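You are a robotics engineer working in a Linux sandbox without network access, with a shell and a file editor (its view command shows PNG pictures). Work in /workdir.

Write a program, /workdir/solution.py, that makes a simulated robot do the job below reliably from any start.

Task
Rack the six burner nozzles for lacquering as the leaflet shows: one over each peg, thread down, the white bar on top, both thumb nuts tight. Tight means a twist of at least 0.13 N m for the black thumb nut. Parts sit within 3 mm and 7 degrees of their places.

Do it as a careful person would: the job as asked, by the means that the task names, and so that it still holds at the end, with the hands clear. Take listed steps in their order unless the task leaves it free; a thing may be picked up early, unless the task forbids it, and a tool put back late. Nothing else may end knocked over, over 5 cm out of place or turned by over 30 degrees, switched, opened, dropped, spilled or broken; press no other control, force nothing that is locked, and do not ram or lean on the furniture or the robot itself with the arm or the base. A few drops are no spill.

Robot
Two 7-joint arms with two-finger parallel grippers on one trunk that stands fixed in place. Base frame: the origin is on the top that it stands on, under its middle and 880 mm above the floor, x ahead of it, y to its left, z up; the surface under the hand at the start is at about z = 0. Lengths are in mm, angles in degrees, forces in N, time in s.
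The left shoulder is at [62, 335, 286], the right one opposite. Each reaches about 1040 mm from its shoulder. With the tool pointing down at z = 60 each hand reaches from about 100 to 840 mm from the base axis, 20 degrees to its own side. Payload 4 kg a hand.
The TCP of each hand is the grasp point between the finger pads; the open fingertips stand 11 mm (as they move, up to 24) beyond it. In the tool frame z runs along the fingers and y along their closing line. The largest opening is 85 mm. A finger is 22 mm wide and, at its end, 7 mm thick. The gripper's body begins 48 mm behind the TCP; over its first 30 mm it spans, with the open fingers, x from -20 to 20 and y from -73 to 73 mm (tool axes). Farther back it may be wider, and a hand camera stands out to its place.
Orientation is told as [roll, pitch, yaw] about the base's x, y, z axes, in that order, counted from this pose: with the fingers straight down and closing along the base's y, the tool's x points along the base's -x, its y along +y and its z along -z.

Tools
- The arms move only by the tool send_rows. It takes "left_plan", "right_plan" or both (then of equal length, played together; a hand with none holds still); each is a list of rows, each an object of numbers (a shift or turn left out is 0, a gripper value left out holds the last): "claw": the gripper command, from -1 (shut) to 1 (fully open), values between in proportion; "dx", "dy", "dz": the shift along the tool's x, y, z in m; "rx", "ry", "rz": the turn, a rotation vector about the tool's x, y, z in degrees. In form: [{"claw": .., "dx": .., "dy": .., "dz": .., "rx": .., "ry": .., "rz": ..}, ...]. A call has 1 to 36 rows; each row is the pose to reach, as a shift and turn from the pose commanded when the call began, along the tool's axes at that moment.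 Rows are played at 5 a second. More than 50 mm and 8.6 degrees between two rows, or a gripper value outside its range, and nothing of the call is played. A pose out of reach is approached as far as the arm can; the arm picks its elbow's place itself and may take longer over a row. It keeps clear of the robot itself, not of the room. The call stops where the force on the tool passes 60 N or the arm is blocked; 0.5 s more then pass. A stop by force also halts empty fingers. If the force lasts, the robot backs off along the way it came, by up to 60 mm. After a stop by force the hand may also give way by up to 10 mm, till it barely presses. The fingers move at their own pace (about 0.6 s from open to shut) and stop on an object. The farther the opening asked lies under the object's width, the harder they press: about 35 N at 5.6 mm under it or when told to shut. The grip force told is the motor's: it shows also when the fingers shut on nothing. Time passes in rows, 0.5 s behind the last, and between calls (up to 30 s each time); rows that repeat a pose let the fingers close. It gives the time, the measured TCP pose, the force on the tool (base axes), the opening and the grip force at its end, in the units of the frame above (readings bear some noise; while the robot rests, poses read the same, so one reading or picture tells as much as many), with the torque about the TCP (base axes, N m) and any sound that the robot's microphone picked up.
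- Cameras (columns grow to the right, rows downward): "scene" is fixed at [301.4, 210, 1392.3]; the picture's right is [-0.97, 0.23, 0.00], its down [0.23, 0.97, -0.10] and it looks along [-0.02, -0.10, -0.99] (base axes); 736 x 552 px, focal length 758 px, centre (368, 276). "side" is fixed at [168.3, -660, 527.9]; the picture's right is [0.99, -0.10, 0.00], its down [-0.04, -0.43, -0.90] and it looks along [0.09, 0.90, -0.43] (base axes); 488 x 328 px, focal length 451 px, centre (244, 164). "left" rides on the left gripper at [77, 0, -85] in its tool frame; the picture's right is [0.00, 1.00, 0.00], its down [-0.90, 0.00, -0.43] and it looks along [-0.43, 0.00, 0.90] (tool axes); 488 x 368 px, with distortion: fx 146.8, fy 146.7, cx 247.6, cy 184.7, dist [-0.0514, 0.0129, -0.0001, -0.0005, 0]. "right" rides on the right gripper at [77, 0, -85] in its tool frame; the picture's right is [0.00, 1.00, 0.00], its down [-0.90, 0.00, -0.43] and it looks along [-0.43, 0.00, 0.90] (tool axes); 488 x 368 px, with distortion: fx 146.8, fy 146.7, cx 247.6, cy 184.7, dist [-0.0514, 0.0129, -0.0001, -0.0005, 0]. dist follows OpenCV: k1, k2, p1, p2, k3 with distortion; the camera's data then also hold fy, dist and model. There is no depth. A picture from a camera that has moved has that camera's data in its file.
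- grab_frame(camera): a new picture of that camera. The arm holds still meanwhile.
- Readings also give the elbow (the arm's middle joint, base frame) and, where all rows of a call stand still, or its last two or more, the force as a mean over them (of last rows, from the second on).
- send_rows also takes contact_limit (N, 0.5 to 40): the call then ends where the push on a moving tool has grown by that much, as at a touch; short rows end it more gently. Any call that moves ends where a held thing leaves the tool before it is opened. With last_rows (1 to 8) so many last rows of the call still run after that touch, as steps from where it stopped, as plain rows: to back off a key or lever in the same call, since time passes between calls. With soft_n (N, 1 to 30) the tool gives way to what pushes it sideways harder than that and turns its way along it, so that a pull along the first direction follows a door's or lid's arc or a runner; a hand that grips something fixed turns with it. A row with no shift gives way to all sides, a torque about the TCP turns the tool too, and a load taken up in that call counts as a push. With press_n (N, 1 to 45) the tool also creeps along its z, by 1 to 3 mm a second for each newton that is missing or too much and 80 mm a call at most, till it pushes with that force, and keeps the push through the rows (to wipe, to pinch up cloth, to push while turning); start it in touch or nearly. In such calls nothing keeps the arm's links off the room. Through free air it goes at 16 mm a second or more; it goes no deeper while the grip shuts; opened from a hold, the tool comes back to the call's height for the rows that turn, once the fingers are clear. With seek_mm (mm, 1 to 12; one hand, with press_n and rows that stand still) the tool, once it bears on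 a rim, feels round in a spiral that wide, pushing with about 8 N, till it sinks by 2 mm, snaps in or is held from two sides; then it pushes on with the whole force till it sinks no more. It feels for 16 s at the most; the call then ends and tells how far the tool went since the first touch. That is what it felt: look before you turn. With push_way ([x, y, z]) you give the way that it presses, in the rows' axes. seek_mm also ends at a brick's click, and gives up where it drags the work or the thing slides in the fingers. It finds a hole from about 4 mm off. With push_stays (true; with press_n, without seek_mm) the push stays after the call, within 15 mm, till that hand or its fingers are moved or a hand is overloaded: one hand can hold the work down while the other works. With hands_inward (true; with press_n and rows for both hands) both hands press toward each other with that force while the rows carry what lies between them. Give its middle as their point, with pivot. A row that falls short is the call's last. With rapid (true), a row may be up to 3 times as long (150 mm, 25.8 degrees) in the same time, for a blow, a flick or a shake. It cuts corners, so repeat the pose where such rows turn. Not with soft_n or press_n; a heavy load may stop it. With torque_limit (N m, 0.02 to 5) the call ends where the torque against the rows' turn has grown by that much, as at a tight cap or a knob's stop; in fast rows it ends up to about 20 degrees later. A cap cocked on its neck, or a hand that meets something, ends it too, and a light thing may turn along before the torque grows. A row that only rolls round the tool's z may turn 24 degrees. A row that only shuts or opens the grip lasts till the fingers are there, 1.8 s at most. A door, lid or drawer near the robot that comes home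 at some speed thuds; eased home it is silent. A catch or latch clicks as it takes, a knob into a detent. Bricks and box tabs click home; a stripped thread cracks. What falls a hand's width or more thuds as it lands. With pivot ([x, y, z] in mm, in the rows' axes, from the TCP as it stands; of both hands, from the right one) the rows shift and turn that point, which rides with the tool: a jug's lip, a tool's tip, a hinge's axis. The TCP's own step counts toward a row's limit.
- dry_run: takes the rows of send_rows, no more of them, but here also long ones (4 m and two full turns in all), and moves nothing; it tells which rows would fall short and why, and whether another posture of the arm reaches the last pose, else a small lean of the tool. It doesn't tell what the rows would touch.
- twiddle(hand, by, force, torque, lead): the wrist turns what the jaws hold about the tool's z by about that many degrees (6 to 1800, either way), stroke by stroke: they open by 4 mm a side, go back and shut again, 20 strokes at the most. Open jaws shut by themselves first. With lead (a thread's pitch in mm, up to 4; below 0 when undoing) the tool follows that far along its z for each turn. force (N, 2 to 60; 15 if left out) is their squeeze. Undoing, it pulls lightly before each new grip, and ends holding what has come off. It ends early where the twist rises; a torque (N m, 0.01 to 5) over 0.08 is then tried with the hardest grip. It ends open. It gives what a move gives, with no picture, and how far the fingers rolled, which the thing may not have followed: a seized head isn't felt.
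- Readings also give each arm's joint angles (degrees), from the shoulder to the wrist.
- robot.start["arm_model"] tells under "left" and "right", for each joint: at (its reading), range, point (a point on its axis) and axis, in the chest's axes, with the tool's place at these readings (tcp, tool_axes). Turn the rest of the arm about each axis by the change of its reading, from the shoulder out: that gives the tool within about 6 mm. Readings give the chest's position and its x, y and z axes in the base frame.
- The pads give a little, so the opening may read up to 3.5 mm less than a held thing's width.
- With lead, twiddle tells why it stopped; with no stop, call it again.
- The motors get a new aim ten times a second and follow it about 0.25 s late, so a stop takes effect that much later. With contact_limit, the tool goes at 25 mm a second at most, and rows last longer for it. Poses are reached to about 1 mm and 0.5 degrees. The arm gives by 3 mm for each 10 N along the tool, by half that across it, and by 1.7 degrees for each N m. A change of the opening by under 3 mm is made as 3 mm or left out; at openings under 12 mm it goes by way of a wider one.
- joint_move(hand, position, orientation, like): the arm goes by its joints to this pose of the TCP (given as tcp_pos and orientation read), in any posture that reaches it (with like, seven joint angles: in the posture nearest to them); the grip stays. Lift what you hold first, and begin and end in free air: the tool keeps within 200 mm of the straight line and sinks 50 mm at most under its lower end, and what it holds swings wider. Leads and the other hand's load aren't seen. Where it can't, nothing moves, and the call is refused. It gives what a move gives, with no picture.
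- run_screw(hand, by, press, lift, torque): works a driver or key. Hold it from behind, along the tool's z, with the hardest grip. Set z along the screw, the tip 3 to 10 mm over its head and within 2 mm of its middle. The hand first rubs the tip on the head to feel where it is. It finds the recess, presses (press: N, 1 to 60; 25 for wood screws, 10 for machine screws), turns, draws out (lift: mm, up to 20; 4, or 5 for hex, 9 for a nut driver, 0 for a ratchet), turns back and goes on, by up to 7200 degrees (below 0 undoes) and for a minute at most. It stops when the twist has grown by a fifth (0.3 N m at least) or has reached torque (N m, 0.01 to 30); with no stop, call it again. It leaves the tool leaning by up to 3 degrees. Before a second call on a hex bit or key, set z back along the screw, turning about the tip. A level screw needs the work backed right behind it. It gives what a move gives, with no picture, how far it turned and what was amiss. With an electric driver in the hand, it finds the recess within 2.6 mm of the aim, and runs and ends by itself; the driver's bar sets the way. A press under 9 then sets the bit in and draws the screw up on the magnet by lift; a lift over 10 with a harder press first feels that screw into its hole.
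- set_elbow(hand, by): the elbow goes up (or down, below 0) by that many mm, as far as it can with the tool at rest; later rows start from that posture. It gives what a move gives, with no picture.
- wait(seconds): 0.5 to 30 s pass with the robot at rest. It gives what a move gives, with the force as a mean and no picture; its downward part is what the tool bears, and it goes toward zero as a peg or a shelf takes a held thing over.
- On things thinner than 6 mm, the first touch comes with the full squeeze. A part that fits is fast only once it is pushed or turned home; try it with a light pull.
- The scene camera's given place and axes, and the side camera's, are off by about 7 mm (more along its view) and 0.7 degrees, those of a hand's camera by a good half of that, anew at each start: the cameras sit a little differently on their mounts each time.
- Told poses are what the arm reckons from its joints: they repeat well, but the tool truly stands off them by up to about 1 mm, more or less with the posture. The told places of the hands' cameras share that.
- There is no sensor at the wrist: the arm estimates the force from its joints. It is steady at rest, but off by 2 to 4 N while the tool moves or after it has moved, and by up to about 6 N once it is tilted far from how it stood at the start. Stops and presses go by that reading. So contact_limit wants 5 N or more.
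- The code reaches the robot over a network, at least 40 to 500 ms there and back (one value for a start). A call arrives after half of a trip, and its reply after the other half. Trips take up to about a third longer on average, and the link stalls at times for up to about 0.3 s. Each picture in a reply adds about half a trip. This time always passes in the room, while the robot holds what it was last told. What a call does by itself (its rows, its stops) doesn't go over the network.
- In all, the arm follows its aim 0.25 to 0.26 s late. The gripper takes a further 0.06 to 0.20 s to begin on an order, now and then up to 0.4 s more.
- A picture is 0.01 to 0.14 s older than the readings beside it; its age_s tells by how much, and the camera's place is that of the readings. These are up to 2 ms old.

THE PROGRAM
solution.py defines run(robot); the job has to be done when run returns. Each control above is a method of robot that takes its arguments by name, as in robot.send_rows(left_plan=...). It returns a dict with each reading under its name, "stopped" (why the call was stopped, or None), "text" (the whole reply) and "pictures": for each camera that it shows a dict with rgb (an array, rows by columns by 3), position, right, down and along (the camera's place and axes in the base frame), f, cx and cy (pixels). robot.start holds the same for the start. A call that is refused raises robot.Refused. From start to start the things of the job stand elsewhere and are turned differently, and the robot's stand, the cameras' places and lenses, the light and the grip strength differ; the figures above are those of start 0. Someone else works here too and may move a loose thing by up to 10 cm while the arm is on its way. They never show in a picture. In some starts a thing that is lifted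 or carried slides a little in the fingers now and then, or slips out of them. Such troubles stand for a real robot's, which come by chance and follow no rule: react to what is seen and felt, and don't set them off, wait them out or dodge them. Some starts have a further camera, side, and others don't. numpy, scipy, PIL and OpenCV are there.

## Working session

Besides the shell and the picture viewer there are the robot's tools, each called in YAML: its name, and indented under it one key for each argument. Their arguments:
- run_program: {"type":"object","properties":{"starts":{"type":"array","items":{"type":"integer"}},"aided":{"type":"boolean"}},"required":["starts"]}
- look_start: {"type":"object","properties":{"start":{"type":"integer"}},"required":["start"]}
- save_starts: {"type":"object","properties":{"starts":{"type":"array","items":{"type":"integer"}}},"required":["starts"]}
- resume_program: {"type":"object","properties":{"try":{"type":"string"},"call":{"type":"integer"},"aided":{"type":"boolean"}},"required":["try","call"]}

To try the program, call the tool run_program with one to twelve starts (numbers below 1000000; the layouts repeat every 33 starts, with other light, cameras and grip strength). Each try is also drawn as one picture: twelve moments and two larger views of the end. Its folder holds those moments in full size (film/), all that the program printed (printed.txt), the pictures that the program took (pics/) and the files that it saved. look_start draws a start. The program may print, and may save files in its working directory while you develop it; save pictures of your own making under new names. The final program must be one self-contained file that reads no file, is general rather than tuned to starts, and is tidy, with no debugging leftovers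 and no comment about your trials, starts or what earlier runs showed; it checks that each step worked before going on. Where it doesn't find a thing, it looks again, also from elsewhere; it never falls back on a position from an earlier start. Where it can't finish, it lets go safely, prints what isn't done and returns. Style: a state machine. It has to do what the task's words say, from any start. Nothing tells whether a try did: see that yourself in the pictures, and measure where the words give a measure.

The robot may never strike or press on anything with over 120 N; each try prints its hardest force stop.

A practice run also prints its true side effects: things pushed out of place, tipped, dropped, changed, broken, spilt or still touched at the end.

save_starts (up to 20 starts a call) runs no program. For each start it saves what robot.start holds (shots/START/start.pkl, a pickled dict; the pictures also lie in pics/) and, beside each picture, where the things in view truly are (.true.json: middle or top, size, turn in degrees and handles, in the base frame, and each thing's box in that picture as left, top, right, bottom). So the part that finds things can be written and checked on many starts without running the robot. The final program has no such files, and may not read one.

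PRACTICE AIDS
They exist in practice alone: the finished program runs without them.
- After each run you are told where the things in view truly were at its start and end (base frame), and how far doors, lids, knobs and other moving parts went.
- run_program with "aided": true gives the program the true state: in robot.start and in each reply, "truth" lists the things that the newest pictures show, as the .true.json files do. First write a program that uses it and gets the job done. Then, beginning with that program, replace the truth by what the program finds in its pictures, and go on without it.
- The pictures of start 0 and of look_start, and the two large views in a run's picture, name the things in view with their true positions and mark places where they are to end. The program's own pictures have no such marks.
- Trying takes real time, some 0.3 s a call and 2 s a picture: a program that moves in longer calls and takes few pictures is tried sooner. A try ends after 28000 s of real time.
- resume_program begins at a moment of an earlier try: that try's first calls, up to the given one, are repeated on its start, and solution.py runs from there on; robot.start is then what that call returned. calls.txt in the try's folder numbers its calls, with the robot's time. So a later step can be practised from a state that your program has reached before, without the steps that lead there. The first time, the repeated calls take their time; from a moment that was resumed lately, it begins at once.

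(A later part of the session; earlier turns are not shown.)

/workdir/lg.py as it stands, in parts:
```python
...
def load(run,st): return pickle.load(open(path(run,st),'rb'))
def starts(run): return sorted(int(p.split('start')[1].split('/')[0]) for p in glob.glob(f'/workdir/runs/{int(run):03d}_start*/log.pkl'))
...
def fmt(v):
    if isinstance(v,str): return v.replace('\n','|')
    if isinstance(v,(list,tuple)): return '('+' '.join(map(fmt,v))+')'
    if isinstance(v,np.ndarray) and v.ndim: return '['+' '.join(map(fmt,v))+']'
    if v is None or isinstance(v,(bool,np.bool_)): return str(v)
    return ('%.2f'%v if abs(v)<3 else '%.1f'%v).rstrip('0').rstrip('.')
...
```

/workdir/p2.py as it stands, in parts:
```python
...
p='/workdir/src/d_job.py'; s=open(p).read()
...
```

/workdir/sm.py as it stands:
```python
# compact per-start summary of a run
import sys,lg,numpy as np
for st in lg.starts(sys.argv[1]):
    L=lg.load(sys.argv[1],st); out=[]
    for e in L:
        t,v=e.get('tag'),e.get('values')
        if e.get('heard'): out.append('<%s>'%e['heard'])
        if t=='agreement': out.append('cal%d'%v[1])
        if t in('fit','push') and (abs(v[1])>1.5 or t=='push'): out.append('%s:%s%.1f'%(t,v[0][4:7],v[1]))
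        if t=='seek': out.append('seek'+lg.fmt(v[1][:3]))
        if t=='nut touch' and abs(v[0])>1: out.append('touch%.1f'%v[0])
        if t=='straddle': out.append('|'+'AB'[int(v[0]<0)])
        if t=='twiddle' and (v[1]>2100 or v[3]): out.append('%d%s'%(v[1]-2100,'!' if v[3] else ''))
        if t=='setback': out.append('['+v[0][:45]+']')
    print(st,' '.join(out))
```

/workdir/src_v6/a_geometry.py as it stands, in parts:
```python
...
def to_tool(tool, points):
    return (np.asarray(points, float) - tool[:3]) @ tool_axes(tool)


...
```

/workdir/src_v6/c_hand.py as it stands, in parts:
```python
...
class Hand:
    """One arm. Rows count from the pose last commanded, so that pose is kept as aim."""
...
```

run_program:
  starts: [40,41,43,44,46,47,48,50,51,52,53,54]
  aided: true

```text
start 40: the program ran to its end; ended at 932 s after 367 calls; force stops 0; side effects: none; picture: runs/036_start40/film.png
truly, at the start (base frame, mm): steel lacquering rack middle [230.0, 122.0, 33.0], turned -75.0 degrees; burner nozzle middle [471.0, 138.0, 17.0], turned 105.0 degrees; burner nozzle middle [411.0, 132.0, 17.0], turned -102.0 degrees; burner nozzle middle [349.0, 116.0, 17.0], turned -56.0 degrees; burner nozzle middle [498.0, 17.0, 17.0], turned -173.0 degrees; burner nozzle middle [459.0, 74.0, 17.0], turned 87.0 degrees; burner nozzle middle [489.0, -81.0, 17.0], turned 130.0 degrees; white keeper bar middle [381.0, 188.0, 23.0], turned 7.0 degrees; black thumb nut middle [330.0, 236.0, 17.0], turned 97.0 degrees; black thumb nut middle [420.0, 247.0, 17.0], turned 97.0 degrees; cleaner lid middle [375.0, 425.0, 223.0], turned -83.0 degrees; air chamber middle [429.0, -42.0, 21.0], turned -28.0 degrees; air chamber middle [422.0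, -6.0, 21.0], turned 9.0 degrees; air chamber middle [433.0, -85.0, 21.0], turned -116.0 degrees; air chamber middle [411.0, 35.0, 21.0], turned -155.0 degrees; domed cap middle [395.0, -112.0, 26.0], turned -83.0 degrees
truly, at the end (base frame, mm): steel lacquering rack middle [230.0, 121.0, 33.0], turned -75.0 degrees; burner nozzle middle [227.0, 132.0, 28.0], turned 105.0 degrees; burner nozzle middle [238.0, 89.0, 28.0], turned -102.0 degrees; burner nozzle middle [245.0, 68.0, 28.0], turned -56.0 degrees; burner nozzle middle [221.0, 153.0, 28.0], turned 111.0 degrees; burner nozzle middle [233.0, 110.0, 28.0], turned 86.0 degrees; burner nozzle middle [215.0, 174.0, 28.0], turned 128.0 degrees; white keeper bar middle [229.0, 121.0, 48.0], turned -75.0 degrees; black thumb nut middle [250.0, 46.0, 60.0], turned 42.0 degrees; black thumb nut middle [210.0, 196.0, 60.0], turned -5.0 degrees; threaded pipe nipple middle [266.0, 2.0, 6.0], turned -66.0 degrees; threaded pipe nipple middle [276.0, -10.0, 6.0], turned -73.0 degrees; threaded pipe nipple middle [227.0, -20.0, 6.0], turned -70.0 degrees; threaded pipe nipple middle [281.0, -22.0, 6.0], turned -74.0 degrees; threaded pipe nipple middle [233.0, -31.0, 6.0], turned -70.0 degrees; threaded pipe nipple middle [285.0, -34.0, 6.0], turned -74.0 degrees
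truly, parts that move: cleaner timer turns from 0 (shut) to 270 (open) degrees: 0 at the start, 0 to 0 on the way, 0 at the end
Done.

start 41: the program ran to its end; ended at 1514 s after 780 calls; force stops 0; side effects: none; picture: runs/036_start41/film.png
truly, at the start (base frame, mm): steel lacquering rack middle [214.0, 203.0, 33.0], turned -85.0 degrees; burner nozzle middle [183.0, 64.0, 17.0], turned -178.0 degrees; burner nozzle middle [159.0, 156.0, 17.0], turned -101.0 degrees; burner nozzle middle [352.0, -3.0, 17.0], turned -22.0 degrees; burner nozzle middle [339.0, 152.0, 17.0], turned -5.0 degrees; burner nozzle middle [223.0, 85.0, 17.0], turned -111.0 degrees; burner nozzle middle [428.0, 141.0, 17.0], turned 179.0 degrees; white keeper bar middle [361.0, 230.0, 23.0], turned 7.0 degrees; black thumb nut middle [310.0, 277.0, 17.0], turned 97.0 degrees; black thumb nut middle [399.0, 288.0, 17.0], turned 97.0 degrees; lid middle [310.0, 667.0, 164.0], turned -83.0 degrees; cleaner lid middle [355.0, 466.0, 223.0], turned -83.0 degrees; air chamber middle [401.0, 35.0, 21.0], turned 9.0 degrees; air chamber middle [408.0, -1.0, 21.0], turned -28.0 degrees; air chamber middle [391.0, 76.0, 21.0], turned -155.0 degrees; ultrasonic cleaner plug middle [646.0, 542.0, 170.0], turned -83.0 degrees
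truly, at the end (base frame, mm): steel lacquering rack middle [215.0, 202.0, 33.0], turned -85.0 degrees; burner nozzle middle [216.0, 191.0, 28.0], turned 121.0 degrees; burner nozzle middle [220.0, 148.0, 28.0], turned -85.0 degrees; burner nozzle middle [212.0, 235.0, 28.0], turned -22.0 degrees; burner nozzle middle [218.0, 170.0, 28.0], turned -5.0 degrees; burner nozzle middle [210.0, 257.0, 28.0], turned -29.0 degrees; burner nozzle middle [214.0, 213.0, 28.0], turned 180.0 degrees; white keeper bar middle [214.0, 201.0, 48.0], turned -85.0 degrees; black thumb nut middle [222.0, 125.0, 60.0], turned 44.0 degrees; black thumb nut middle [208.0, 280.0, 60.0], turned -16.0 degrees; threaded pipe nipple middle [248.0, 46.0, 6.0], turned -66.0 degrees; threaded pipe nipple middle [255.0, 32.0, 6.0], turned -73.0 degrees; threaded pipe nipple middle [209.0, 23.0, 6.0], turned -69.0 degrees; threaded pipe nipple middle [261.0, 20.0, 6.0], turned -74.0 degrees; threaded pipe nipple middle [213.0, 11.0, 6.0], turned -70.0 degrees; domed cap middle [354.0, 89.0, 15.0], turned -164.0 degrees
truly, parts that move: cleaner timer turns from 0 (shut) to 270 (open) degrees: 0 at the start, 0 to 0 on the way, 0 at the end
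place_nozzle: the nozzle didn't go on
fetch_stray: the held thing left the tool
tumble_stray: the held thing left the tool
Done.

start 43: the program ran to its end; ended at 848 s after 373 calls; force stops 0; side effects: none; picture: runs/036_start43/film.png
truly, at the start (base frame, mm): steel lacquering rack middle [266.0, 86.0, 33.0], turned -95.0 degrees; burner nozzle middle [329.0, -61.0, 17.0], turned 67.0 degrees; burner nozzle middle [390.0, 29.0, 17.0], turned 11.0 degrees; burner nozzle middle [203.0, 72.0, 17.0], turned -58.0 degrees; burner nozzle middle [479.0, 9.0, 17.0], turned -87.0 degrees; burner nozzle middle [213.0, -24.0, 17.0], turned 5.0 degrees; burner nozzle middle [347.0, -122.0, 17.0], turned -115.0 degrees; white keeper bar middle [420.0, 103.0, 23.0], turned -5.0 degrees; black thumb nut middle [380.0, 160.0, 17.0], turned 85.0 degrees; black thumb nut middle [469.0, 152.0, 17.0], turned 85.0 degrees; cleaner lid middle [463.0, 335.0, 223.0], turned -95.0 degrees; ultrasonic cleaner middle [463.0, 335.0, 105.0], turned -95.0 degrees; cleaner timer middle [360.0, 272.0, 61.0], turned to 0.0 degrees (shut 0.0, open 270.0); 17 mm spanner middle [694.0, -91.0, 408.0], turned 162.0 degrees; air chamber middle [419.0, -96.0, 21.0], turned -3.0 degrees; air chamber middle [418.0, -132.0, 21.0], turned -40.0 degrees
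truly, at the end (base frame, mm): steel lacquering rack middle [266.0, 85.0, 33.0], turned -95.0 degrees; burner nozzle middle [267.0, 96.0, 28.0], turned 65.0 degrees; burner nozzle middle [265.0, 74.0, 28.0], turned 11.0 degrees; burner nozzle middle [261.0, 30.0, 28.0], turned -58.0 degrees; burner nozzle middle [271.0, 140.0, 28.0], turned -88.0 degrees; burner nozzle middle [263.0, 52.0, 28.0], turned 5.0 degrees; burner nozzle middle [269.0, 118.0, 28.0], turned -116.0 degrees; white keeper bar middle [265.0, 85.0, 48.0], turned -95.0 degrees; black thumb nut middle [259.0, 8.0, 60.0], turned 71.0 degrees; black thumb nut middle [273.0, 163.0, 60.0], turned -31.0 degrees; threaded pipe nipple middle [268.0, -55.0, 6.0], turned -77.0 degrees; threaded pipe nipple middle [276.0, -69.0, 6.0], turned -85.0 degrees; threaded pipe nipple middle [226.0, -68.0, 6.0], turned -81.0 degrees; threaded pipe nipple middle [279.0, -82.0, 6.0], turned -85.0 degrees; threaded pipe nipple middle [230.0, -81.0, 6.0], turned -82.0 degrees; threaded pipe nipple middle [280.0, -95.0, 6.0], turned -85.0 degrees
truly, parts that move: cleaner timer turns from 0 (shut) to 270 (open) degrees: 0 at the start, 0 to 0 on the way, 0 at the end
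Done.

start 44: the program ran to its end; ended at 931 s after 364 calls; force stops 0; side effects: none; picture: runs/036_start44/film.png
truly, at the start (base frame, mm): steel lacquering rack middle [227.0, 139.0, 33.0], turned -76.0 degrees; burner nozzle middle [403.0, 90.0, 17.0], turned -80.0 degrees; burner nozzle middle [470.0, -6.0, 17.0], turned -63.0 degrees; burner nozzle middle [302.0, 98.0, 17.0], turned 135.0 degrees; burner nozzle middle [344.0, 102.0, 17.0], turned 128.0 degrees; burner nozzle middle [367.0, -74.0, 17.0], turned -23.0 degrees; burner nozzle middle [457.0, 54.0, 17.0], turned -127.0 degrees; white keeper bar middle [381.0, 166.0, 23.0], turned 6.0 degrees; black thumb nut middle [331.0, 214.0, 17.0], turned 96.0 degrees; black thumb nut middle [421.0, 223.0, 17.0], turned 96.0 degrees; cleaner lid middle [381.0, 402.0, 223.0], turned -84.0 degrees; ultrasonic cleaner middle [381.0, 402.0, 105.0], turned -84.0 degrees; air chamber middle [423.0, -66.0, 21.0], turned -29.0 degrees; air chamber middle [417.0, -30.0, 21.0], turned 8.0 degrees; air chamber middle [426.0, -109.0, 21.0], turned -117.0 degrees; air chamber middle [408.0, 12.0, 21.0], turned -156.0 degrees
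truly, at the end (base frame, mm): steel lacquering rack middle [227.0, 139.0, 33.0], turned -76.0 degrees; burner nozzle middle [230.0, 128.0, 28.0], turned -80.0 degrees; burner nozzle middle [214.0, 192.0, 28.0], turned -63.0 degrees; burner nozzle middle [240.0, 85.0, 28.0], turned 135.0 degrees; burner nozzle middle [235.0, 106.0, 28.0], turned 128.0 degrees; burner nozzle middle [219.0, 170.0, 28.0], turned -24.0 degrees; burner nozzle middle [225.0, 150.0, 28.0], turned -127.0 degrees; white keeper bar middle [227.0, 139.0, 48.0], turned -76.0 degrees; black thumb nut middle [209.0, 214.0, 60.0], turned -3.0 degrees; black thumb nut middle [246.0, 63.0, 60.0], turned 67.0 degrees; threaded pipe nipple middle [261.0, -18.0, 6.0], turned -67.0 degrees; threaded pipe nipple middle [271.0, -30.0, 6.0], turned -75.0 degrees; threaded pipe nipple middle [222.0, -38.0, 6.0], turned -71.0 degrees; threaded pipe nipple middle [276.0, -42.0, 6.0], turned -75.0 degrees; domed cap middle [371.0, 25.0, 15.0], turned -165.0 degrees; threaded pipe nipple middle [228.0, -50.0, 6.0], turned -71.0 degrees
truly, parts that move: cleaner timer turns from 0 (shut) to 270 (open) degrees: 0 at the start, 0 to 0 on the way, 0 at the end
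Done.

start 46: the program ran to its end; ended at 876 s after 362 calls; force stops 0; side effects: none; picture: runs/036_start46/film.png
truly, at the start (base frame, mm): steel lacquering rack middle [263.0, 128.0, 33.0], turned -98.0 degrees; burner nozzle middle [165.0, 100.0, 17.0], turned -42.0 degrees; burner nozzle middle [220.0, 13.0, 17.0], turned 99.0 degrees; burner nozzle middle [472.0, 25.0, 17.0], turned 105.0 degrees; burner nozzle middle [334.0, -66.0, 17.0], turned -95.0 degrees; burner nozzle middle [448.0, -62.0, 17.0], turned -105.0 degrees; burner nozzle middle [346.0, -134.0, 17.0], turned -101.0 degrees; white keeper bar middle [411.0, 99.0, 23.0], turned -8.0 degrees; black thumb nut middle [374.0, 158.0, 17.0], turned 82.0 degrees; black thumb nut middle [463.0, 145.0, 17.0], turned 82.0 degrees; cleaner lid middle [470.0, 345.0, 223.0], turned -98.0 degrees; air chamber middle [397.0, -119.0, 21.0], turned -43.0 degrees; air chamber middle [400.0, -83.0, 21.0], turned -6.0 degrees; air chamber middle [389.0, -162.0, 21.0], turned -131.0 degrees; ultrasonic cleaner middle [470.0, 345.0, 105.0], turned -98.0 degrees; nozzle rack leaflet middle [605.0, -60.0, 115.0], turned -97.0 degrees
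truly, at the end (base frame, mm): steel lacquering rack middle [262.0, 127.0, 33.0], turned -98.0 degrees; burner nozzle middle [254.0, 72.0, 28.0], turned -72.0 degrees; burner nozzle middle [258.0, 94.0, 28.0], turned 99.0 degrees; burner nozzle middle [264.0, 137.0, 28.0], turned 105.0 degrees; burner nozzle middle [261.0, 116.0, 28.0], turned -20.0 degrees; burner nozzle middle [267.0, 160.0, 28.0], turned -105.0 degrees; burner nozzle middle [270.0, 181.0, 28.0], turned -72.0 degrees; white keeper bar middle [262.0, 127.0, 48.0], turned -98.0 degrees; black thumb nut middle [251.0, 50.0, 60.0], turned 38.0 degrees; black thumb nut middle [274.0, 204.0, 60.0], turned -32.0 degrees; threaded pipe nipple middle [252.0, -33.0, 6.0], turned -81.0 degrees; threaded pipe nipple middle [258.0, -47.0, 6.0], turned -89.0 degrees; threaded pipe nipple middle [208.0, -43.0, 6.0], turned -85.0 degrees; threaded pipe nipple middle [260.0, -60.0, 6.0], turned -89.0 degrees; threaded pipe nipple middle [212.0, -56.0, 6.0], turned -85.0 degrees; domed cap middle [369.0, -18.0, 15.0], turned -179.0 degrees
truly, parts that move: cleaner timer turns from 0 (shut) to 270 (open) degrees: 0 at the start, 0 to 0 on the way, 0 at the end
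Done.

start 47: the program ran to its end; ended at 1009 s after 508 calls; force stops 0; side effects: none; picture: runs/036_start47/film.png
truly, at the start (base frame, mm): steel lacquering rack middle [222.0, 106.0, 33.0], turned -94.0 degrees; burner nozzle middle [306.0, 51.0, 17.0], turned -152.0 degrees; burner nozzle middle [446.0, -7.0, 17.0], turned -82.0 degrees; burner nozzle middle [362.0, 76.0, 17.0], turned 145.0 degrees; burner nozzle middle [464.0, -57.0, 17.0], turned 70.0 degrees; burner nozzle middle [298.0, 6.0, 17.0], turned -114.0 degrees; burner nozzle middle [336.0, -84.0, 17.0], turned -103.0 degrees; white keeper bar middle [387.0, 146.0, 23.0], turned -3.0 degrees; black thumb nut middle [344.0, 201.0, 17.0], turned 87.0 degrees; black thumb nut middle [434.0, 197.0, 17.0], turned 87.0 degrees; cleaner lid middle [421.0, 380.0, 223.0], turned -93.0 degrees; 19 mm spanner middle [657.0, -265.0, 399.0], turned 165.0 degrees; ultrasonic cleaner middle [421.0, 380.0, 105.0], turned -93.0 degrees; 17 mm spanner middle [668.0, -37.0, 408.0], turned 164.0 degrees; cleaner timer middle [320.0, 312.0, 61.0], turned to 0.0 degrees (shut 0.0, open 270.0); air chamber middle [391.0, -132.0, 21.0], turned -126.0 degrees
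truly, at the end (base frame, mm): steel lacquering rack middle [221.0, 105.0, 33.0], turned -94.0 degrees; burner nozzle middle [218.0, 50.0, 28.0], turned -152.0 degrees; burner nozzle middle [224.0, 159.0, 28.0], turned -4.0 degrees; burner nozzle middle [220.0, 94.0, 28.0], turned 145.0 degrees; burner nozzle middle [223.0, 138.0, 28.0], turned 70.0 degrees; burner nozzle middle [219.0, 72.0, 28.0], turned -114.0 degrees; burner nozzle middle [222.0, 116.0, 28.0], turned -103.0 degrees; white keeper bar middle [220.0, 104.0, 48.0], turned -94.0 degrees; black thumb nut middle [216.0, 27.0, 60.0], turned 64.0 degrees; black thumb nut middle [226.0, 183.0, 60.0], turned -32.0 degrees; threaded pipe nipple middle [241.0, -18.0, 6.0], turned -75.0 degrees; threaded pipe nipple middle [199.0, -33.0, 6.0], turned -79.0 degrees; threaded pipe nipple middle [249.0, -31.0, 6.0], turned -83.0 degrees; threaded pipe nipple middle [203.0, -45.0, 6.0], turned -80.0 degrees; threaded pipe nipple middle [252.0, -44.0, 6.0], turned -83.0 degrees; threaded pipe nipple middle [209.0, -57.0, 6.0], turned -80.0 degrees
truly, parts that move: cleaner timer turns from 0 (shut) to 270 (open) degrees: 0 at the start, 0 to 0 on the way, 0 at the end
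place_nozzle: the held thing left the tool
Done.

start 48: the program ran to its end; ended at 1005 s after 373 calls; force stops 0; side effects: none; picture: runs/036_start48/film.png
truly, at the start (base frame, mm): steel lacquering rack middle [200.0, 189.0, 33.0], turned -91.0 degrees; burner nozzle middle [267.0, 84.0, 17.0], turned -98.0 degrees; burner nozzle middle [263.0, 126.0, 17.0], turned -171.0 degrees; burner nozzle middle [412.0, 106.0, 17.0], turned -63.0 degrees; burner nozzle middle [430.0, -76.0, 17.0], turned -6.0 degrees; burner nozzle middle [285.0, 35.0, 17.0], turned -76.0 degrees; burner nozzle middle [313.0, 142.0, 17.0], turned -95.0 degrees; white keeper bar middle [346.0, 222.0, 23.0], turned 3.0 degrees; black thumb nut middle [298.0, 273.0, 17.0], turned 93.0 degrees; black thumb nut middle [388.0, 278.0, 17.0], turned 93.0 degrees; cleaner lid middle [355.0, 458.0, 223.0], turned -87.0 degrees; ultrasonic cleaner middle [355.0, 458.0, 105.0], turned -87.0 degrees; air chamber middle [366.0, 67.0, 21.0], turned -159.0 degrees; air chamber middle [374.0, 26.0, 21.0], turned 5.0 degrees; air chamber middle [363.0, 105.0, 21.0], turned -79.0 degrees; air chamber middle [378.0, -11.0, 21.0], turned -32.0 degrees
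truly, at the end (base frame, mm): steel lacquering rack middle [200.0, 187.0, 33.0], turned -91.0 degrees; burner nozzle middle [199.0, 175.0, 28.0], turned -99.0 degrees; burner nozzle middle [199.0, 132.0, 28.0], turned -172.0 degrees; burner nozzle middle [200.0, 220.0, 28.0], turned -64.0 degrees; burner nozzle middle [201.0, 241.0, 28.0], turned -4.0 degrees; burner nozzle middle [200.0, 197.0, 28.0], turned -76.0 degrees; burner nozzle middle [199.0, 154.0, 28.0], turned -96.0 degrees; white keeper bar middle [199.0, 186.0, 48.0], turned -91.0 degrees; black thumb nut middle [201.0, 265.0, 60.0], turned -18.0 degrees; black thumb nut middle [198.0, 109.0, 60.0], turned 32.0 degrees; threaded pipe nipple middle [218.0, 44.0, 6.0], turned -69.0 degrees; threaded pipe nipple middle [228.0, 31.0, 6.0], turned -77.0 degrees; threaded pipe nipple middle [178.0, 25.0, 6.0], turned -73.0 degrees; threaded pipe nipple middle [232.0, 19.0, 6.0], turned -77.0 degrees; threaded pipe nipple middle [184.0, 13.0, 6.0], turned -74.0 degrees; threaded pipe nipple middle [190.0, 2.0, 6.0], turned -74.0 degrees
truly, parts that move: cleaner timer turns from 0 (shut) to 270 (open) degrees: 0 at the start, 0 to 0 on the way, 0 at the end
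Done.

start 50: the program ran to its end; ended at 1081 s after 498 calls; force stops 0; side effects: none; picture: runs/036_start50/film.png
truly, at the start (base frame, mm): steel lacquering rack middle [177.0, 341.0, 33.0], turned -81.0 degrees; burner nozzle middle [331.0, 319.0, 17.0], turned 101.0 degrees; burner nozzle middle [296.0, 297.0, 17.0], turned 156.0 degrees; burner nozzle middle [266.0, 250.0, 17.0], turned -60.0 degrees; burner nozzle middle [421.0, 269.0, 17.0], turned -67.0 degrees; burner nozzle middle [258.0, 298.0, 17.0], turned -149.0 degrees; burner nozzle middle [288.0, 213.0, 17.0], turned 148.0 degrees; white keeper bar middle [340.0, 387.0, 23.0], turned 9.0 degrees; black thumb nut middle [287.0, 433.0, 17.0], turned 99.0 degrees; black thumb nut middle [376.0, 447.0, 17.0], turned 99.0 degrees; cleaner lid middle [308.0, 623.0, 223.0], turned -79.0 degrees; ultrasonic cleaner plug middle [593.0, 719.0, 170.0], turned -79.0 degrees; ultrasonic cleaner middle [308.0, 623.0, 105.0], turned -79.0 degrees; ultrasonic cleaner cord middle [508.0, 706.0, 30.0]; lid middle [249.0, 821.0, 164.0], turned -79.0 degrees; cleaner timer middle [226.0, 534.0, 61.0], turned to 0.0 degrees (shut 0.0, open 270.0)
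truly, at the end (base frame, mm): steel lacquering rack middle [179.0, 338.0, 33.0], turned -82.0 degrees; burner nozzle middle [177.0, 349.0, 28.0], turned 107.0 degrees; burner nozzle middle [180.0, 327.0, 28.0], turned 163.0 degrees; burner nozzle middle [183.0, 305.0, 28.0], turned -54.0 degrees; burner nozzle middle [170.0, 392.0, 28.0], turned -60.0 degrees; burner nozzle middle [187.0, 284.0, 28.0], turned -150.0 degrees; burner nozzle middle [174.0, 370.0, 28.0], turned 155.0 degrees; white keeper bar middle [178.0, 338.0, 48.0], turned 98.0 degrees; black thumb nut middle [168.0, 415.0, 60.0], turned -24.0 degrees; black thumb nut middle [190.0, 261.0, 60.0], turned 41.0 degrees; threaded pipe nipple middle [227.0, 194.0, 6.0], turned -62.0 degrees; threaded pipe nipple middle [238.0, 183.0, 6.0], turned -69.0 degrees; threaded pipe nipple middle [190.0, 170.0, 6.0], turned -66.0 degrees; threaded pipe nipple middle [197.0, 159.0, 6.0], turned -66.0 degrees; threaded pipe nipple middle [244.0, 171.0, 6.0], turned -70.0 degrees; threaded pipe nipple middle [205.0, 149.0, 6.0], turned -66.0 degrees
truly, parts that move: cleaner timer turns from 0 (shut) to 270 (open) degrees: 0 at the start, 0 to 0 on the way, 0 at the end; clamp lever turns from 0 (shut) to 90 (open) degrees: 0 at the start, 0 to 0 on the way, 0 at the end
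Done.

start 51: the program ran to its end; ended at 2144 s after 3076 calls; force stops 0; side effects: nipple was pushed out of place; picture: runs/036_start51/film.png
truly, at the start (base frame, mm): steel lacquering rack middle [178.0, 289.0, 33.0], turned -76.0 degrees; burner nozzle middle [284.0, 186.0, 17.0], turned -83.0 degrees; burner nozzle middle [293.0, 165.0, 17.0], turned -84.0 degrees; burner nozzle middle [279.0, 262.0, 17.0], turned 32.0 degrees; burner nozzle middle [295.0, 130.0, 17.0], turned -170.0 degrees; burner nozzle middle [331.0, 271.0, 17.0], turned 114.0 degrees; burner nozzle middle [415.0, 185.0, 17.0], turned 149.0 degrees; white keeper bar middle [334.0, 346.0, 23.0], turned 6.0 degrees; black thumb nut middle [284.0, 394.0, 17.0], turned 96.0 degrees; black thumb nut middle [373.0, 403.0, 17.0], turned 96.0 degrees; cleaner lid middle [333.0, 582.0, 223.0], turned -84.0 degrees; ultrasonic cleaner middle [333.0, 582.0, 105.0], turned -84.0 degrees; domed cap middle [342.0, 44.0, 26.0], turned -84.0 degrees; domed cap middle [345.0, 14.0, 25.0], turned -84.0 degrees; domed cap middle [347.0, -22.0, 25.0], turned -84.0 degrees; air chamber middle [380.0, 71.0, 21.0], turned -117.0 degrees
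truly, at the end (base frame, mm): steel lacquering rack middle [187.0, 291.0, 33.0], turned -86.0 degrees; burner nozzle middle [189.0, 257.0, 28.0], turned -93.0 degrees; burner nozzle middle [186.0, 301.0, 28.0], turned -129.0 degrees; burner nozzle middle [191.0, 236.0, 28.0], turned 22.0 degrees; burner nozzle middle [185.0, 323.0, 28.0], turned -171.0 degrees; burner nozzle middle [188.0, 280.0, 28.0], turned 104.0 degrees; burner nozzle middle [416.0, 186.0, 17.0], turned 148.0 degrees; white keeper bar middle [334.0, 346.0, 23.0], turned 6.0 degrees; black thumb nut middle [284.0, 394.0, 17.0], turned 96.0 degrees; black thumb nut middle [373.0, 403.0, 17.0], turned 96.0 degrees; threaded pipe nipple middle [145.0, -24.0, 6.0], turned 14.0 degrees; threaded pipe nipple middle [208.0, 58.0, 6.0], turned 113.0 degrees; threaded pipe nipple middle [204.0, 70.0, 6.0], turned 112.0 degrees; threaded pipe nipple middle [201.0, 82.0, 6.0], turned 112.0 degrees; threaded pipe nipple middle [194.0, 93.0, 6.0], turned 111.0 degrees; knurled ring nut middle [262.0, -20.0, 4.0], turned -84.0 degrees
truly, parts that move: cleaner timer turns from 0 (shut) to 270 (open) degrees: 0 at the start, 0 to 0 on the way, 0 at the end
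place_nozzle: a peg is out of reach
place_nozzle: a peg is out of reach
place_nozzle: a peg is out of reach
place_nozzle: a peg is out of reach
place_nozzle: a peg is out of reach
place_nozzle: a peg is out of reach
place_nozzle: a peg is out of reach
find_stray: a nozzle is missing
drag_stray: the fingers couldn't take a fallen nozzle
tumble_stray: what lies there is too thin for a nozzle
fetch_stray: what lies there is too thin for a nozzle
fetch_stray: what lies there is too thin for a nozzle
fetch_stray: what lies there is too thin for a nozzle
fetch_stray: what lies there is too thin for a nozzle
fetch_stray: what lies there is too thin for a nozzle
fetch_stray: what lies there is too thin for a nozzle
fetch_stray: what lies there is too thin for a nozzle
find_stray: a nozzle is missing
place_nozzle: a peg is out of reach
fetch_stray: what lies there is too thin for a nozzle
fetch_stray: what lies there is too thin for a nozzle
Not done: 1 peg(s) without a nozzle, the bar is not on, 2 nut(s) not on, 2 nut(s) not tight

start 52: the program ran to its end; ended at 1647 s after 1346 calls; force stops 0; side effects: none; picture: runs/036_start52/film.png
truly, at the start (base frame, mm): steel lacquering rack middle [244.0, 62.0, 33.0], turned -90.0 degrees; burner nozzle middle [471.0, -49.0, 17.0], turned 104.0 degrees; burner nozzle middle [479.0, -7.0, 17.0], turned -76.0 degrees; burner nozzle middle [435.0, 11.0, 17.0], turned -57.0 degrees; burner nozzle middle [316.0, 7.0, 17.0], turned 156.0 degrees; burner nozzle middle [476.0, -128.0, 17.0], turned -77.0 degrees; burner nozzle middle [357.0, 10.0, 17.0], turned 104.0 degrees; white keeper bar middle [412.0, 87.0, 23.0], turned -6.0 degrees; black thumb nut middle [373.0, 144.0, 17.0], turned 84.0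 degrees; black thumb nut middle [462.0, 135.0, 17.0], turned 84.0 degrees; cleaner lid middle [458.0, 319.0, 223.0], turned -96.0 degrees; cleaner timer middle [354.0, 256.0, 61.0], turned to 0.0 degrees (shut 0.0, open 270.0); ultrasonic cleaner middle [458.0, 319.0, 105.0], turned -96.0 degrees; 17 mm spanner middle [684.0, -110.0, 408.0], turned 162.0 degrees; air chamber middle [408.0, -148.0, 21.0], turned -41.0 degrees; air chamber middle [409.0, -112.0, 21.0], turned -4.0 degrees
truly, at the end (base frame, mm): steel lacquering rack middle [246.0, 63.0, 33.0], turned -91.0 degrees; burner nozzle middle [246.0, 97.0, 28.0], turned 103.0 degrees; burner nozzle middle [246.0, 74.0, 28.0], turned -78.0 degrees; burner nozzle middle [246.0, 53.0, 28.0], turned -58.0 degrees; burner nozzle middle [244.0, 8.0, 28.0], turned 155.0 degrees; burner nozzle middle [247.0, 118.0, 28.0], turned -79.0 degrees; burner nozzle middle [245.0, 31.0, 28.0], turned 102.0 degrees; white keeper bar middle [246.0, 63.0, 49.0], turned -91.0 degrees; black thumb nut middle [-53.0, -157.0, 11.0], turned -146.0 degrees; black thumb nut middle [248.0, 141.0, 61.0], turned 143.0 degrees; cleaner timer middle [354.0, 256.0, 61.0], turned to 0.0 degrees (shut 0.0, open 270.0); nozzle rack parts board middle [415.0, 112.0, 10.0], turned -6.0 degrees; wire basket middle [277.0, 296.0, 47.0], turned -96.0 degrees; threaded pipe nipple middle [259.0, -70.0, 6.0], turned -78.0 degrees; domed cap middle [375.0, -49.0, 15.0], turned -176.0 degrees; air chamber middle [411.0, -32.0, 21.0], turned -88.0 degrees
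truly, parts that move: cleaner timer turns from 0 (shut) to 270 (open) degrees: 0 at the start, 0 to 0 on the way, 0 at the end
run_nut_down: a nut is not on its stud
drag_stray: the fingers couldn't take a fallen nut
find_stray: a nut is missing
pick_nut: a nut is out of reach
find_stray: a nut is missing
drag_stray: the fingers couldn't take a fallen nut
find_stray: a nut is missing
find_stray: a nut is missing
find_stray: a pose was out of reach
find_stray: a nut is missing
find_stray: a nut is missing
find_stray: a nut is missing
find_stray: a nut is missing
find_stray: a nut is missing
find_stray: a nut is missing
find_stray: a nut is missing
find_stray: a nut is missing
find_stray: a nut is missing
find_stray: a nut is missing
find_stray: a nut is missing
find_stray: a nut is missing
Not done: 1 nut(s) not on, 2 nut(s) not tight

start 53: the program ran to its end; ended at 1141 s after 385 calls; force stops 0; side effects: none; picture: runs/036_start53/film.png
truly, at the start (base frame, mm): steel lacquering rack middle [248.0, 123.0, 33.0], turned -92.0 degrees; burner nozzle middle [295.0, 4.0, 17.0], turned 90.0 degrees; burner nozzle middle [321.0, -33.0, 17.0], turned 143.0 degrees; burner nozzle middle [466.0, -107.0, 17.0], turned 37.0 degrees; burner nozzle middle [339.0, 55.0, 17.0], turned 128.0 degrees; burner nozzle middle [195.0, -18.0, 17.0], turned 16.0 degrees; burner nozzle middle [455.0, 55.0, 17.0], turned 107.0 degrees; white keeper bar middle [396.0, 121.0, 23.0], turned 0.0 degrees; black thumb nut middle [351.0, 174.0, 17.0], turned 90.0 degrees; black thumb nut middle [441.0, 175.0, 17.0], turned 90.0 degrees; cleaner lid middle [429.0, 362.0, 223.0], turned -91.0 degrees; ultrasonic cleaner middle [429.0, 362.0, 105.0], turned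 -91.0 degrees; lid middle [413.0, 567.0, 164.0], turned -91.0 degrees; ultrasonic cleaner plug middle [728.0, 395.0, 170.0], turned -91.0 degrees; air chamber middle [408.0, -29.0, 21.0], turned -163.0 degrees; air chamber middle [408.0, 9.0, 21.0], turned -83.0 degrees
truly, at the end (base frame, mm): steel lacquering rack middle [249.0, 122.0, 33.0], turned -92.0 degrees; burner nozzle middle [248.0, 89.0, 28.0], turned 89.0 degrees; burner nozzle middle [249.0, 133.0, 28.0], turned 142.0 degrees; burner nozzle middle [251.0, 177.0, 28.0], turned 37.0 degrees; burner nozzle middle [246.0, 68.0, 28.0], turned 127.0 degrees; burner nozzle middle [248.0, 111.0, 28.0], turned 15.0 degrees; burner nozzle middle [250.0, 155.0, 28.0], turned 107.0 degrees; white keeper bar middle [248.0, 122.0, 48.0], turned -92.0 degrees; black thumb nut middle [246.0, 44.0, 60.0], turned 32.0 degrees; black thumb nut middle [252.0, 200.0, 60.0], turned -28.0 degrees; threaded pipe nipple middle [259.0, -40.0, 6.0], turned -74.0 degrees; threaded pipe nipple middle [267.0, -54.0, 6.0], turned -82.0 degrees; threaded pipe nipple middle [217.0, -56.0, 6.0], turned -78.0 degrees; threaded pipe nipple middle [271.0, -66.0, 6.0], turned -82.0 degrees; threaded pipe nipple middle [222.0, -68.0, 6.0], turned -78.0 degrees; domed cap middle [374.0, -11.0, 15.0], turned -172.0 degrees
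truly, parts that move: cleaner timer turns from 0 (shut) to 270 (open) degrees: 0 at the start, 0 to 0 on the way, 0 at the end
Done.

start 54: the program ran to its end; ended at 892 s after 362 calls; force stops 0; side effects: none; picture: runs/036_start54/film.png
truly, at the start (base frame, mm): steel lacquering rack middle [239.0, 139.0, 33.0], turned -82.0 degrees; burner nozzle middle [336.0, 37.0, 17.0], turned 0.0 degrees; burner nozzle middle [177.0, 121.0, 17.0], turned -109.0 degrees; burner nozzle middle [316.0, 73.0, 17.0], turned -147.0 degrees; burner nozzle middle [414.0, 118.0, 17.0], turned 97.0 degrees; burner nozzle middle [307.0, 116.0, 17.0], turned 116.0 degrees; burner nozzle middle [364.0, -53.0, 17.0], turned -74.0 degrees; white keeper bar middle [385.0, 189.0, 23.0], turned 8.0 degrees; black thumb nut middle [334.0, 235.0, 17.0], turned 98.0 degrees; black thumb nut middle [423.0, 247.0, 17.0], turned 98.0 degrees; cleaner lid middle [377.0, 425.0, 223.0], turned -82.0 degrees; air chamber middle [428.0, -5.0, 21.0], turned 10.0 degrees; air chamber middle [417.0, 35.0, 21.0], turned -154.0 degrees; air chamber middle [435.0, -41.0, 21.0], turned -27.0 degrees; air chamber middle [392.0, 9.0, 15.0], turned -163.0 degrees; air chamber middle [411.0, 73.0, 21.0], turned -74.0 degrees
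truly, at the end (base frame, mm): steel lacquering rack middle [239.0, 138.0, 33.0], turned -83.0 degrees; burner nozzle middle [238.0, 149.0, 28.0], turned -1.0 degrees; burner nozzle middle [245.0, 83.0, 28.0], turned -110.0 degrees; burner nozzle middle [240.0, 127.0, 28.0], turned -148.0 degrees; burner nozzle middle [235.0, 170.0, 28.0], turned 96.0 degrees; burner nozzle middle [243.0, 105.0, 28.0], turned 116.0 degrees; burner nozzle middle [232.0, 192.0, 28.0], turned -75.0 degrees; white keeper bar middle [238.0, 137.0, 48.0], turned -83.0 degrees; black thumb nut middle [229.0, 215.0, 60.0], turned -12.0 degrees; black thumb nut middle [248.0, 60.0, 60.0], turned 32.0 degrees; threaded pipe nipple middle [272.0, 1.0, 6.0], turned -65.0 degrees; threaded pipe nipple middle [282.0, -11.0, 6.0], turned -73.0 degrees; threaded pipe nipple middle [233.0, -21.0, 6.0], turned -69.0 degrees; threaded pipe nipple middle [287.0, -23.0, 6.0], turned -73.0 degrees; threaded pipe nipple middle [239.0, -32.0, 6.0], turned -69.0 degrees; threaded pipe nipple middle [247.0, -43.0, 6.0], turned -69.0 degrees
truly, parts that move: cleaner timer turns from 0 (shut) to 270 (open) degrees: 0 at the start, 0 to 0 on the way, 0 at the end
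Done.
```

```bash
cd /workdir; python sm.py 36 | cut -c1-420; python lg.py 36 52 nut,fit,push,seek,stop,pic,setback,straddle 0 520 | tail -32; python lg.py 36 51 shift,rack,setback,fit,posture 0 330 | cut -c1-150
```

```text
40 cal22 fit:noz5.9 fit:bar2.0 fit:nut5.5 push:nut5.3 seek[0.65 -0.18 -0.2] |A |B |B 120 148! 168 170! |A 37! 57 77 |B 171! 173! 174! |A 79! 80! 100
41 cal51 fit:noz17.9 push:noz17.9 seek[-9.1 -4.8 0.4] [the nozzle didn't go on] [stopped in row 4 (right hand): the held thing] [stopped in row 26 (right hand): the held thin] |A |B |B 104! 124 144 |A 106! 126 127! |B 146! 166 186 |A 129! 149 169
43 cal32 |A |B |B 98! 118 120! |A 47! 67 87 |B 121! 122! 123! |A 89! 91! 92!
44 cal31 |A |B |B 120 137! 157 177 |A 58! 78 98 |B 179! 199 219 |A 100! 120 140
46 cal25 |A |B |B 105! 125 145 |A 48! 68 88 |B 145! 165 176! |A 88! 99! 110!
47 cal30 [stopped in row 12 (right hand): the held thin] |A |B |B 120 137! 157 177 |A 48! 68 88 |B 177! 177! 177! |A 88! 89! 109
48 cal39 |A |B |B 104! 124 125! |A 58! 78 98 |B 126! 127! 127! |A 98! 99! 100!
50 cal27 |A fit:nut5.1 push:nut4.9 seek[0.34 -1.31 -0.7] |B |B 120 147! 148! 150! |A 55! 75 95 |B 150! 152! 153! |A 96! 97! 99!
51 cal28 [a peg is out of reach] [a peg is out of reach] [a peg is out of reach] [a peg is out of reach] [a peg is out of reach] [a peg is out of reach] [a peg is out of reach] [a nozzle is missing] [the fingers couldn't take a fallen nozzle] [what lies there is too thin for a nozzle] [what lies there is too thin for a nozzle] [what lies there is too thin for a nozzle] [what lies there is too thin for a nozzle] [what
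52 cal28 fit:nut6.8 push:nut6.8 seek[0.45 2.49 0.7] [a nut is not on its stud] |B [the fingers couldn't take a fallen nut] [a nut is missing] [a nut is out of reach] [a nut is missing] [the fingers couldn't take a fallen nut] [a nut is missing] [a nut is missing] [a pose was out of reach] [a nut is missing] [a nut is missing] [a nut is missing] [a nut is missing] [a nut is missing] [a nut is missing] [a nut is missin
53 cal36 |A |B |B 75 150 152! 154! 156! |A 58! 78 89! |B 157! 158! 159! |A 91! 93! 94!
54 cal23 |A |B |B 98! 118 120! |A 38! 58 78 |B 121! 123! 124! |A 80! 100 101!
398   pic nut[-297.8 -142.9 -114.6] y-146 t90
402   pic nut[-417 -202.5 -93.7] y-146 t90
403 548s nuts ([457.8 80.9 0.87])
406   pic nut[-506.5 -195 -93.3] y-146 t90
407 550s nuts ([368 104.4 0.99])
410   pic nut[-460.5 -199.1 -94] y-146 t90
411 552s nuts ()
414   pic nut[-439.5 -203.3 -129.6] y-146 t90
417   pic nut[-425.8 -60.2 -105.2] y-146 t90
420   pic nut[-432.5 78 -129.7] y-146 t90
423   pic nut[-339.5 91.5 -104.4] y-146 t90
426   pic nut[-386.5 -6.6 -130] y-146 t90
429   pic nut[-431.2 -119.2 -103.3] y-146 t90
432   pic nut[-337.3 -155.3 -129.4] y-146 t90
435   pic nut[-340.2 -85.2 -103.5] y-146 t90
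438   pic nut[-325.1 -19.4 -129.2] y-146 t90
441   pic nut[-460.4 -165.1 -113] y-146 t90
444   pic nut[-298.4 -139 -114.4] y-146 t90
450   pic nut[-304.9 -262.1 -98.5] y-146 t90
455   pic nut[-283.8 -203.7 -98.2] y-146 t90
464   STOP stopped in row 5 (right hand): the force on the tool changed by as muc [214.7 118.2 34]
474   STOP stopped in row 5 (right hand): the force on the tool changed by as muc [215.6 121.7 91.2]
484   STOP stopped in row 5 (right hand): the force on the tool changed by as muc [225 118.4 91.5]
494   STOP stopped in row 5 (right hand): the force on the tool changed by as muc [224.7 128 91.6]
501 654s setback the fingers couldn't take a fallen nut
506   pic nut[-297.6 -144 -114.3] y-146 t90
510   pic nut[-416.9 -201.8 -93] y-146 t90
511 661s nuts ([457.7 82.2 0.82])
514   pic nut[-506.4 -193.9 -93.7] y-146 t90
515 663s nuts ([368.9 106 0.93])
518   pic nut[-460.8 -197.6 -94] y-146 t90
519 665s nuts ([400.6 170 0.67])
== 51
50 49s rack [177.6 288.5 -75.7] 1 -0.21
67 68s fit the nozzle 0.5 [-0.3 -1.1 3.1]
73 72s rack [177.6 288.6 -75.7] 1 -0.18
94 89s fit the nozzle 0.6 [0.2 -0.5 3.2]
100 94s rack [177.7 288.8 -75.6] 1 -0.11
121 112s fit the nozzle 0.6 [0.6 1.6 4.3]
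127 117s rack [177.8 288.9 -75.7] 1 -0.07
137 120s rack [177.6 288.8 -75.7] 1 -0.13
138 120s shift [177.6 288.8 -75.7] [12 0 -12] 17 17 4.1
150 144s rack [186.8 289.8 -85.8] 1 -0.15
171 162s fit the nozzle 0.5 [1.7 -2.6 6]
177 167s rack [186.8 289.9 -85.8] 1 -0.12
198 187s fit the nozzle 0.3 [0.7 -1.2 1.7]
204 192s rack [186.4 290.2 -85.8] 1 -0.15
227 203s setback a peg is out of reach
235 217s rack [186.6 290 -85.8] 1 -0.16
294 265s setback a peg is out of reach
302 278s rack [186.8 289.9 -85.9] 0.99 -0.14
```

```bash
cd /workdir && python lg.py 36 52 nut,fit,push,seek,stop,pic,setback,straddle,rack 225 300 | cut -c1-170; python lg.py 36 41 hover,grip,fit,push,seek,stop,pic,setback,rack 45 130 | cut -c1-170; python - <<'E'
import lg
L=lg.load(36,51)
for e in L[218:227]:
    if e['call']=='dry_run': print(e['text'][:330])
    elif 'right_joint angles' in e: print(e['right_joint angles'],e['right_tcp_pos'])
E
```

```text
== 52
229 223s rack [243.9 63.4 -89.7] 0.86 -0.31
239 224s rack [243.9 63.4 -89.7] 0.97 -0.32
243 227s nuts ([373.1 145.1 2.29] [463.2 136.2 2.22] [457.9 76.4 0.88])
248 231s nut hover [-0.1 -1.05 0] 1.45 -95
252   pic nut[0.3 8 -19.8] y85 t0
253 236s nut grip 22.1 [0.5 0.41 14.9] [-0.47 -0.3 14.2] 1.02
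270   STOP stopped in row 10 (right hand): the force on the tool changed by as mu [249.3 0.9 79.8]
271 249s nut touch -0.47 [1.7 1.3 -0.8]
272   pic nut[-4.3 7.1 -18.8] y120 t0
273 249s nut over 7.9 0.33
275   STOP stopped in row 8 (right hand): the force on the tool changed by as muc [244.7 -14.9 92.6]
276 255s fit the nut 6.8 [1.5 0.9 -3]
277   STOP stopped in row 3 (right hand): the force on the tool changed by as muc [244.9 -15.3 92.6]
278 256s push the nut 6.8 [1 0.6 -2.7]
279   STOP stopped in row 3 (right hand): it sank and bears again, or is held fro [245.4 -13.2 86.5]
280 260s seek the nut [0.45 2.49 0.7 0.11 -0.12 0.01] [1.3 1.8 -0.9] stopped in row 3 (right hand): it sank and bears again, or is held from two sides; the commanded pose
285   pic nut[-4.8 22 -60.6] y-161 t90
286 265s rack [244.2 62.2 -89.7] 0.99 -0.37
289   STOP stopped in row 5 (right hand): the force on the tool changed by as muc [245.2 -15 97.5]
291 271s setback a nut is not on its stud
296   pic nut[-8.8 21.2 -62] y-159 t90
297 277s rack [244.2 63.3 -89.8] 0.86 -0.34
300   pic nut[-127.6 -38.6 -41.4] y-159 t90
== 41
49 53s hover [159.6 156.1] [-0.54 0.23 0] 1.73 -84.7
53   pic nz[-0.6 0 -26.7] y-101 t1
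54 59s grip 15.5 [0.53 0.3 9.7] 1.9 [0.11 -0.02 9.7]
60 68s fit the nozzle 0.4 [-1.2 -0.6 3]
66 73s rack [214.7 202.4 -84.7] 1 -0.21
76 76s hover [223.4 84.8] [-0.32 0.37 0] 2.04 -84.7
80   pic nz[-0.6 -0.3 -26.8] y-111 t1
81 81s grip 15.5 [-0.13 0.22 9.8] 1.75 [-0.44 -0.22 9.8]
86   STOP stopped in row 10 (right hand): the force on the tool changed by as mu [217.7 170.3 72.2]
87 91s fit the nozzle 17.9 [1 -1 0.5]
88   STOP stopped in row 4 (right hand): the force on the tool changed by as muc [217.7 170.2 72.2]
89 92s push the nozzle 17.9 [1.7 -1.1 0.5]
90   STOP stopped in row 3 (right hand): it sank and bears again, or is held fro [208.6 164.9 54.7]
91 100s seek the nozzle [-9.1 -4.8 0.4 0.1 -0.51 1.16] [-1.5 -0.9 1.4] stopped in row 3 (right hand): it sank and bears again, or is held from two sides; the commanded po
92 100s setback the nozzle didn't go on
103 116s rack [214.6 203 -84.7] 1 -0.18
[42.3, 57.0, -31.7, 59.4, 28.0, 70.3, 23.4] [415.3, 184.3, 104.7]
right hand would fall short: row 3 (row 3: the arm would meet the other arm; short by 13.0 mm and 0.0 degrees; another posture of the arm reaches the last pose)
right hand would fall short: row 4 (row 4: the arm would meet the other arm; short by 13.0 mm and 0.0 degrees; another posture of the arm reaches the last pose)
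right hand would fall short: row 3, 4 (row 3: the arm would meet the other arm; short by 13.0 mm and 0.0 degrees; another posture of the arm reaches the last pose)
right hand would fall short: row 4 (row 4: the arm would meet the other arm; short by 14.0 mm and 0.0 degrees; another posture of the arm reaches the last pose)
right hand would fall short: row 5 (row 5: the arm would meet the other arm; short by 23.0 mm and 0.0 degrees; another posture of the arm reaches the last pose)
right hand would fall short: row 5 (row 5: the arm would meet the other arm; short by 15.0 mm and 0.0 degrees; another posture of the arm reaches the last pose)
```

```bash
cd /workdir && cat > s15.py <<'E'
import lg,sys,numpy as np,solution as S
from multiprocessing import Pool
def go(a):
    run,st=a
    try: L=lg.load(run,st)
    except Exception: return []
    h=S.Hand.__new__(S.Hand); h.side='right'; h.aim=np.array([0,0,0,-110.,0,0]); out=[]; loc=None; g=None
    for i,e in enumerate(L):
        if 'right_tcp_pos' in e: h.reply=e
        if e['call']=='grab_frame':
            T=[t for t in e.get('truth') or [] if t['name']=='black thumb nut']; m=h.measured
            loc=min(([*S.to_tool(m,t['centre']),t['tilt']] for t in T),key=lambda p:np.linalg.norm(p[:3])) if T else None
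        if e.get('tag')=='nut grip': g=loc; gs=e['values'][-1]
        if e.get('tag')=='nut touch': tz=e['values'][0]
        if e.get('tag')=='nut over' and loc and g:
            fits=[(x['tag'],x['values'][1]) for x in L[i:i+12] if x.get('tag') in('fit','seek')]
            out.append((run,st,i,*e['values'],tz,gs,np.subtract(loc,g),[v if np.ndim(v)==0 else v[:3] for t,v in fits]))
    return out
with Pool(2) as P: R=sum(P.map(go,[(r,s) for r in range(25,37) for s in lg.starts(r)]),[])
import pickle; pickle.dump(R,open('v/over.pkl','wb'))
print(len(R))
ok=[r for r in R if abs(r[3])<1.3 and np.abs(r[7][:3]).max()<1 and len(r[8])==1]
print('plain',len(ok),'score pct',np.percentile([r[4] for r in ok],[0,10,50,90]))
for r in R:
    if not any(r is o for o in ok): print(lg.fmt(r))
E
python s15.py
```

```text
77
plain 50 score pct [0.25 0.63 0.97 1.31]
(27 2 357 -0.29 0.94 -0.33 0.69 [0.91 -1.17 -0.35 0] (-0.2))
(27 3 261 0.48 0.87 -0.09 0.84 [-0.72 0.24 -1.24 1] (-0.2))
(27 4 261 -0.24 0.7 2.72 0.8 [-0.39 -0.18 -0.05 1] ())
(27 4 302 -6.5 0.18 5.6 0.85 [-0.16 -0.54 -0.03 0] ())
(27 4 353 -0.52 0.74 -0.38 0.91 [1.25 -0.51 -0.17 0] (-0.1))
(27 6 367 0.02 1.22 -0.38 0.93 [-0.12 0.3 -1.15 0] (0))
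(28 17 253 0.03 1.27 -1.38 0.79 [1.01 0.05 -0.32 0] (6.3))
(29 13 264 -0.67 1.1 -1.71 0.5 [1.68 0.38 -0.28 0] (1))
(29 19 279 -0.12 0.84 -1.5 1.01 [-0.1 -0.06 -1.25 0] (0.7))
(29 20 274 -1.74 -0.06 -3.8 0.97 [-0.16 -0.72 -0.48 0] (0.5))
(29 21 846 -0.35 0.4 -1.48 0.9 [1.18 0.05 -0.32 0] (1.2))
(30 4 684 -0.34 0.84 -0.62 0.91 [0.1 0.16 -1.32 0] (0.2))
(35 9 853 -0.56 1.08 -0.4 0.74 [1.41 0.22 -0.09 0] (-0.4))
(35 18 1938 0.79 0.48 -0.18 0.71 [-0.38 0.11 -1.12 0] (0.1))
(35 27 588 -0.08 1 -0.6 0.69 [0.51 0.63 -1.01 0] (-0.2))
(36 40 264 -0.96 0.85 -0.82 0.73 [0.41 -0.08 -1.35 0] (5.5 [0.65 -0.18 -0.2]))
(36 41 854 0.45 1.3 -0.48 0.97 [-0.33 -0.49 -1.42 0] (0))
(36 43 273 -0.67 1.04 -0.75 1.3 [0.76 0.19 -1.02 0] (-0.2))
(36 47 438 0.33 0.5 -0.43 0.73 [0.15 -0.26 -1.04 0] (0))
(36 47 540 -0.12 1.02 -0.48 0.71 [0.31 0.95 -1.01 0] (-0.1))
(36 48 261 0.29 1.35 -0.4 0.82 [-0.21 -0.3 -1.27 0] (-0.4))
(36 48 357 -0.34 0.58 -0.43 0.98 [-0.04 -0.29 -1.18 0] (-0.1))
(36 50 323 1.09 1.03 0.1 0.83 [-0.96 -0.06 -1.19 0] (-0.4))
(36 50 419 -0.06 1.52 -0.25 0.95 [0.64 0.31 -0.44 0] (5.1 [0.34 -1.31 -0.7]))
(36 52 273 7.9 0.33 -0.47 1.02 [0.8 0.26 -0.64 0] (6.8 [0.45 2.49 0.7]))
(36 53 357 -0.21 0.82 -0.08 0.86 [-0.38 0.32 -1.02 0] (-0.3))
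(36 54 262 0.29 0.57 -0.38 1.01 [0.94 1.13 -0.45 0] (-0.3))
```

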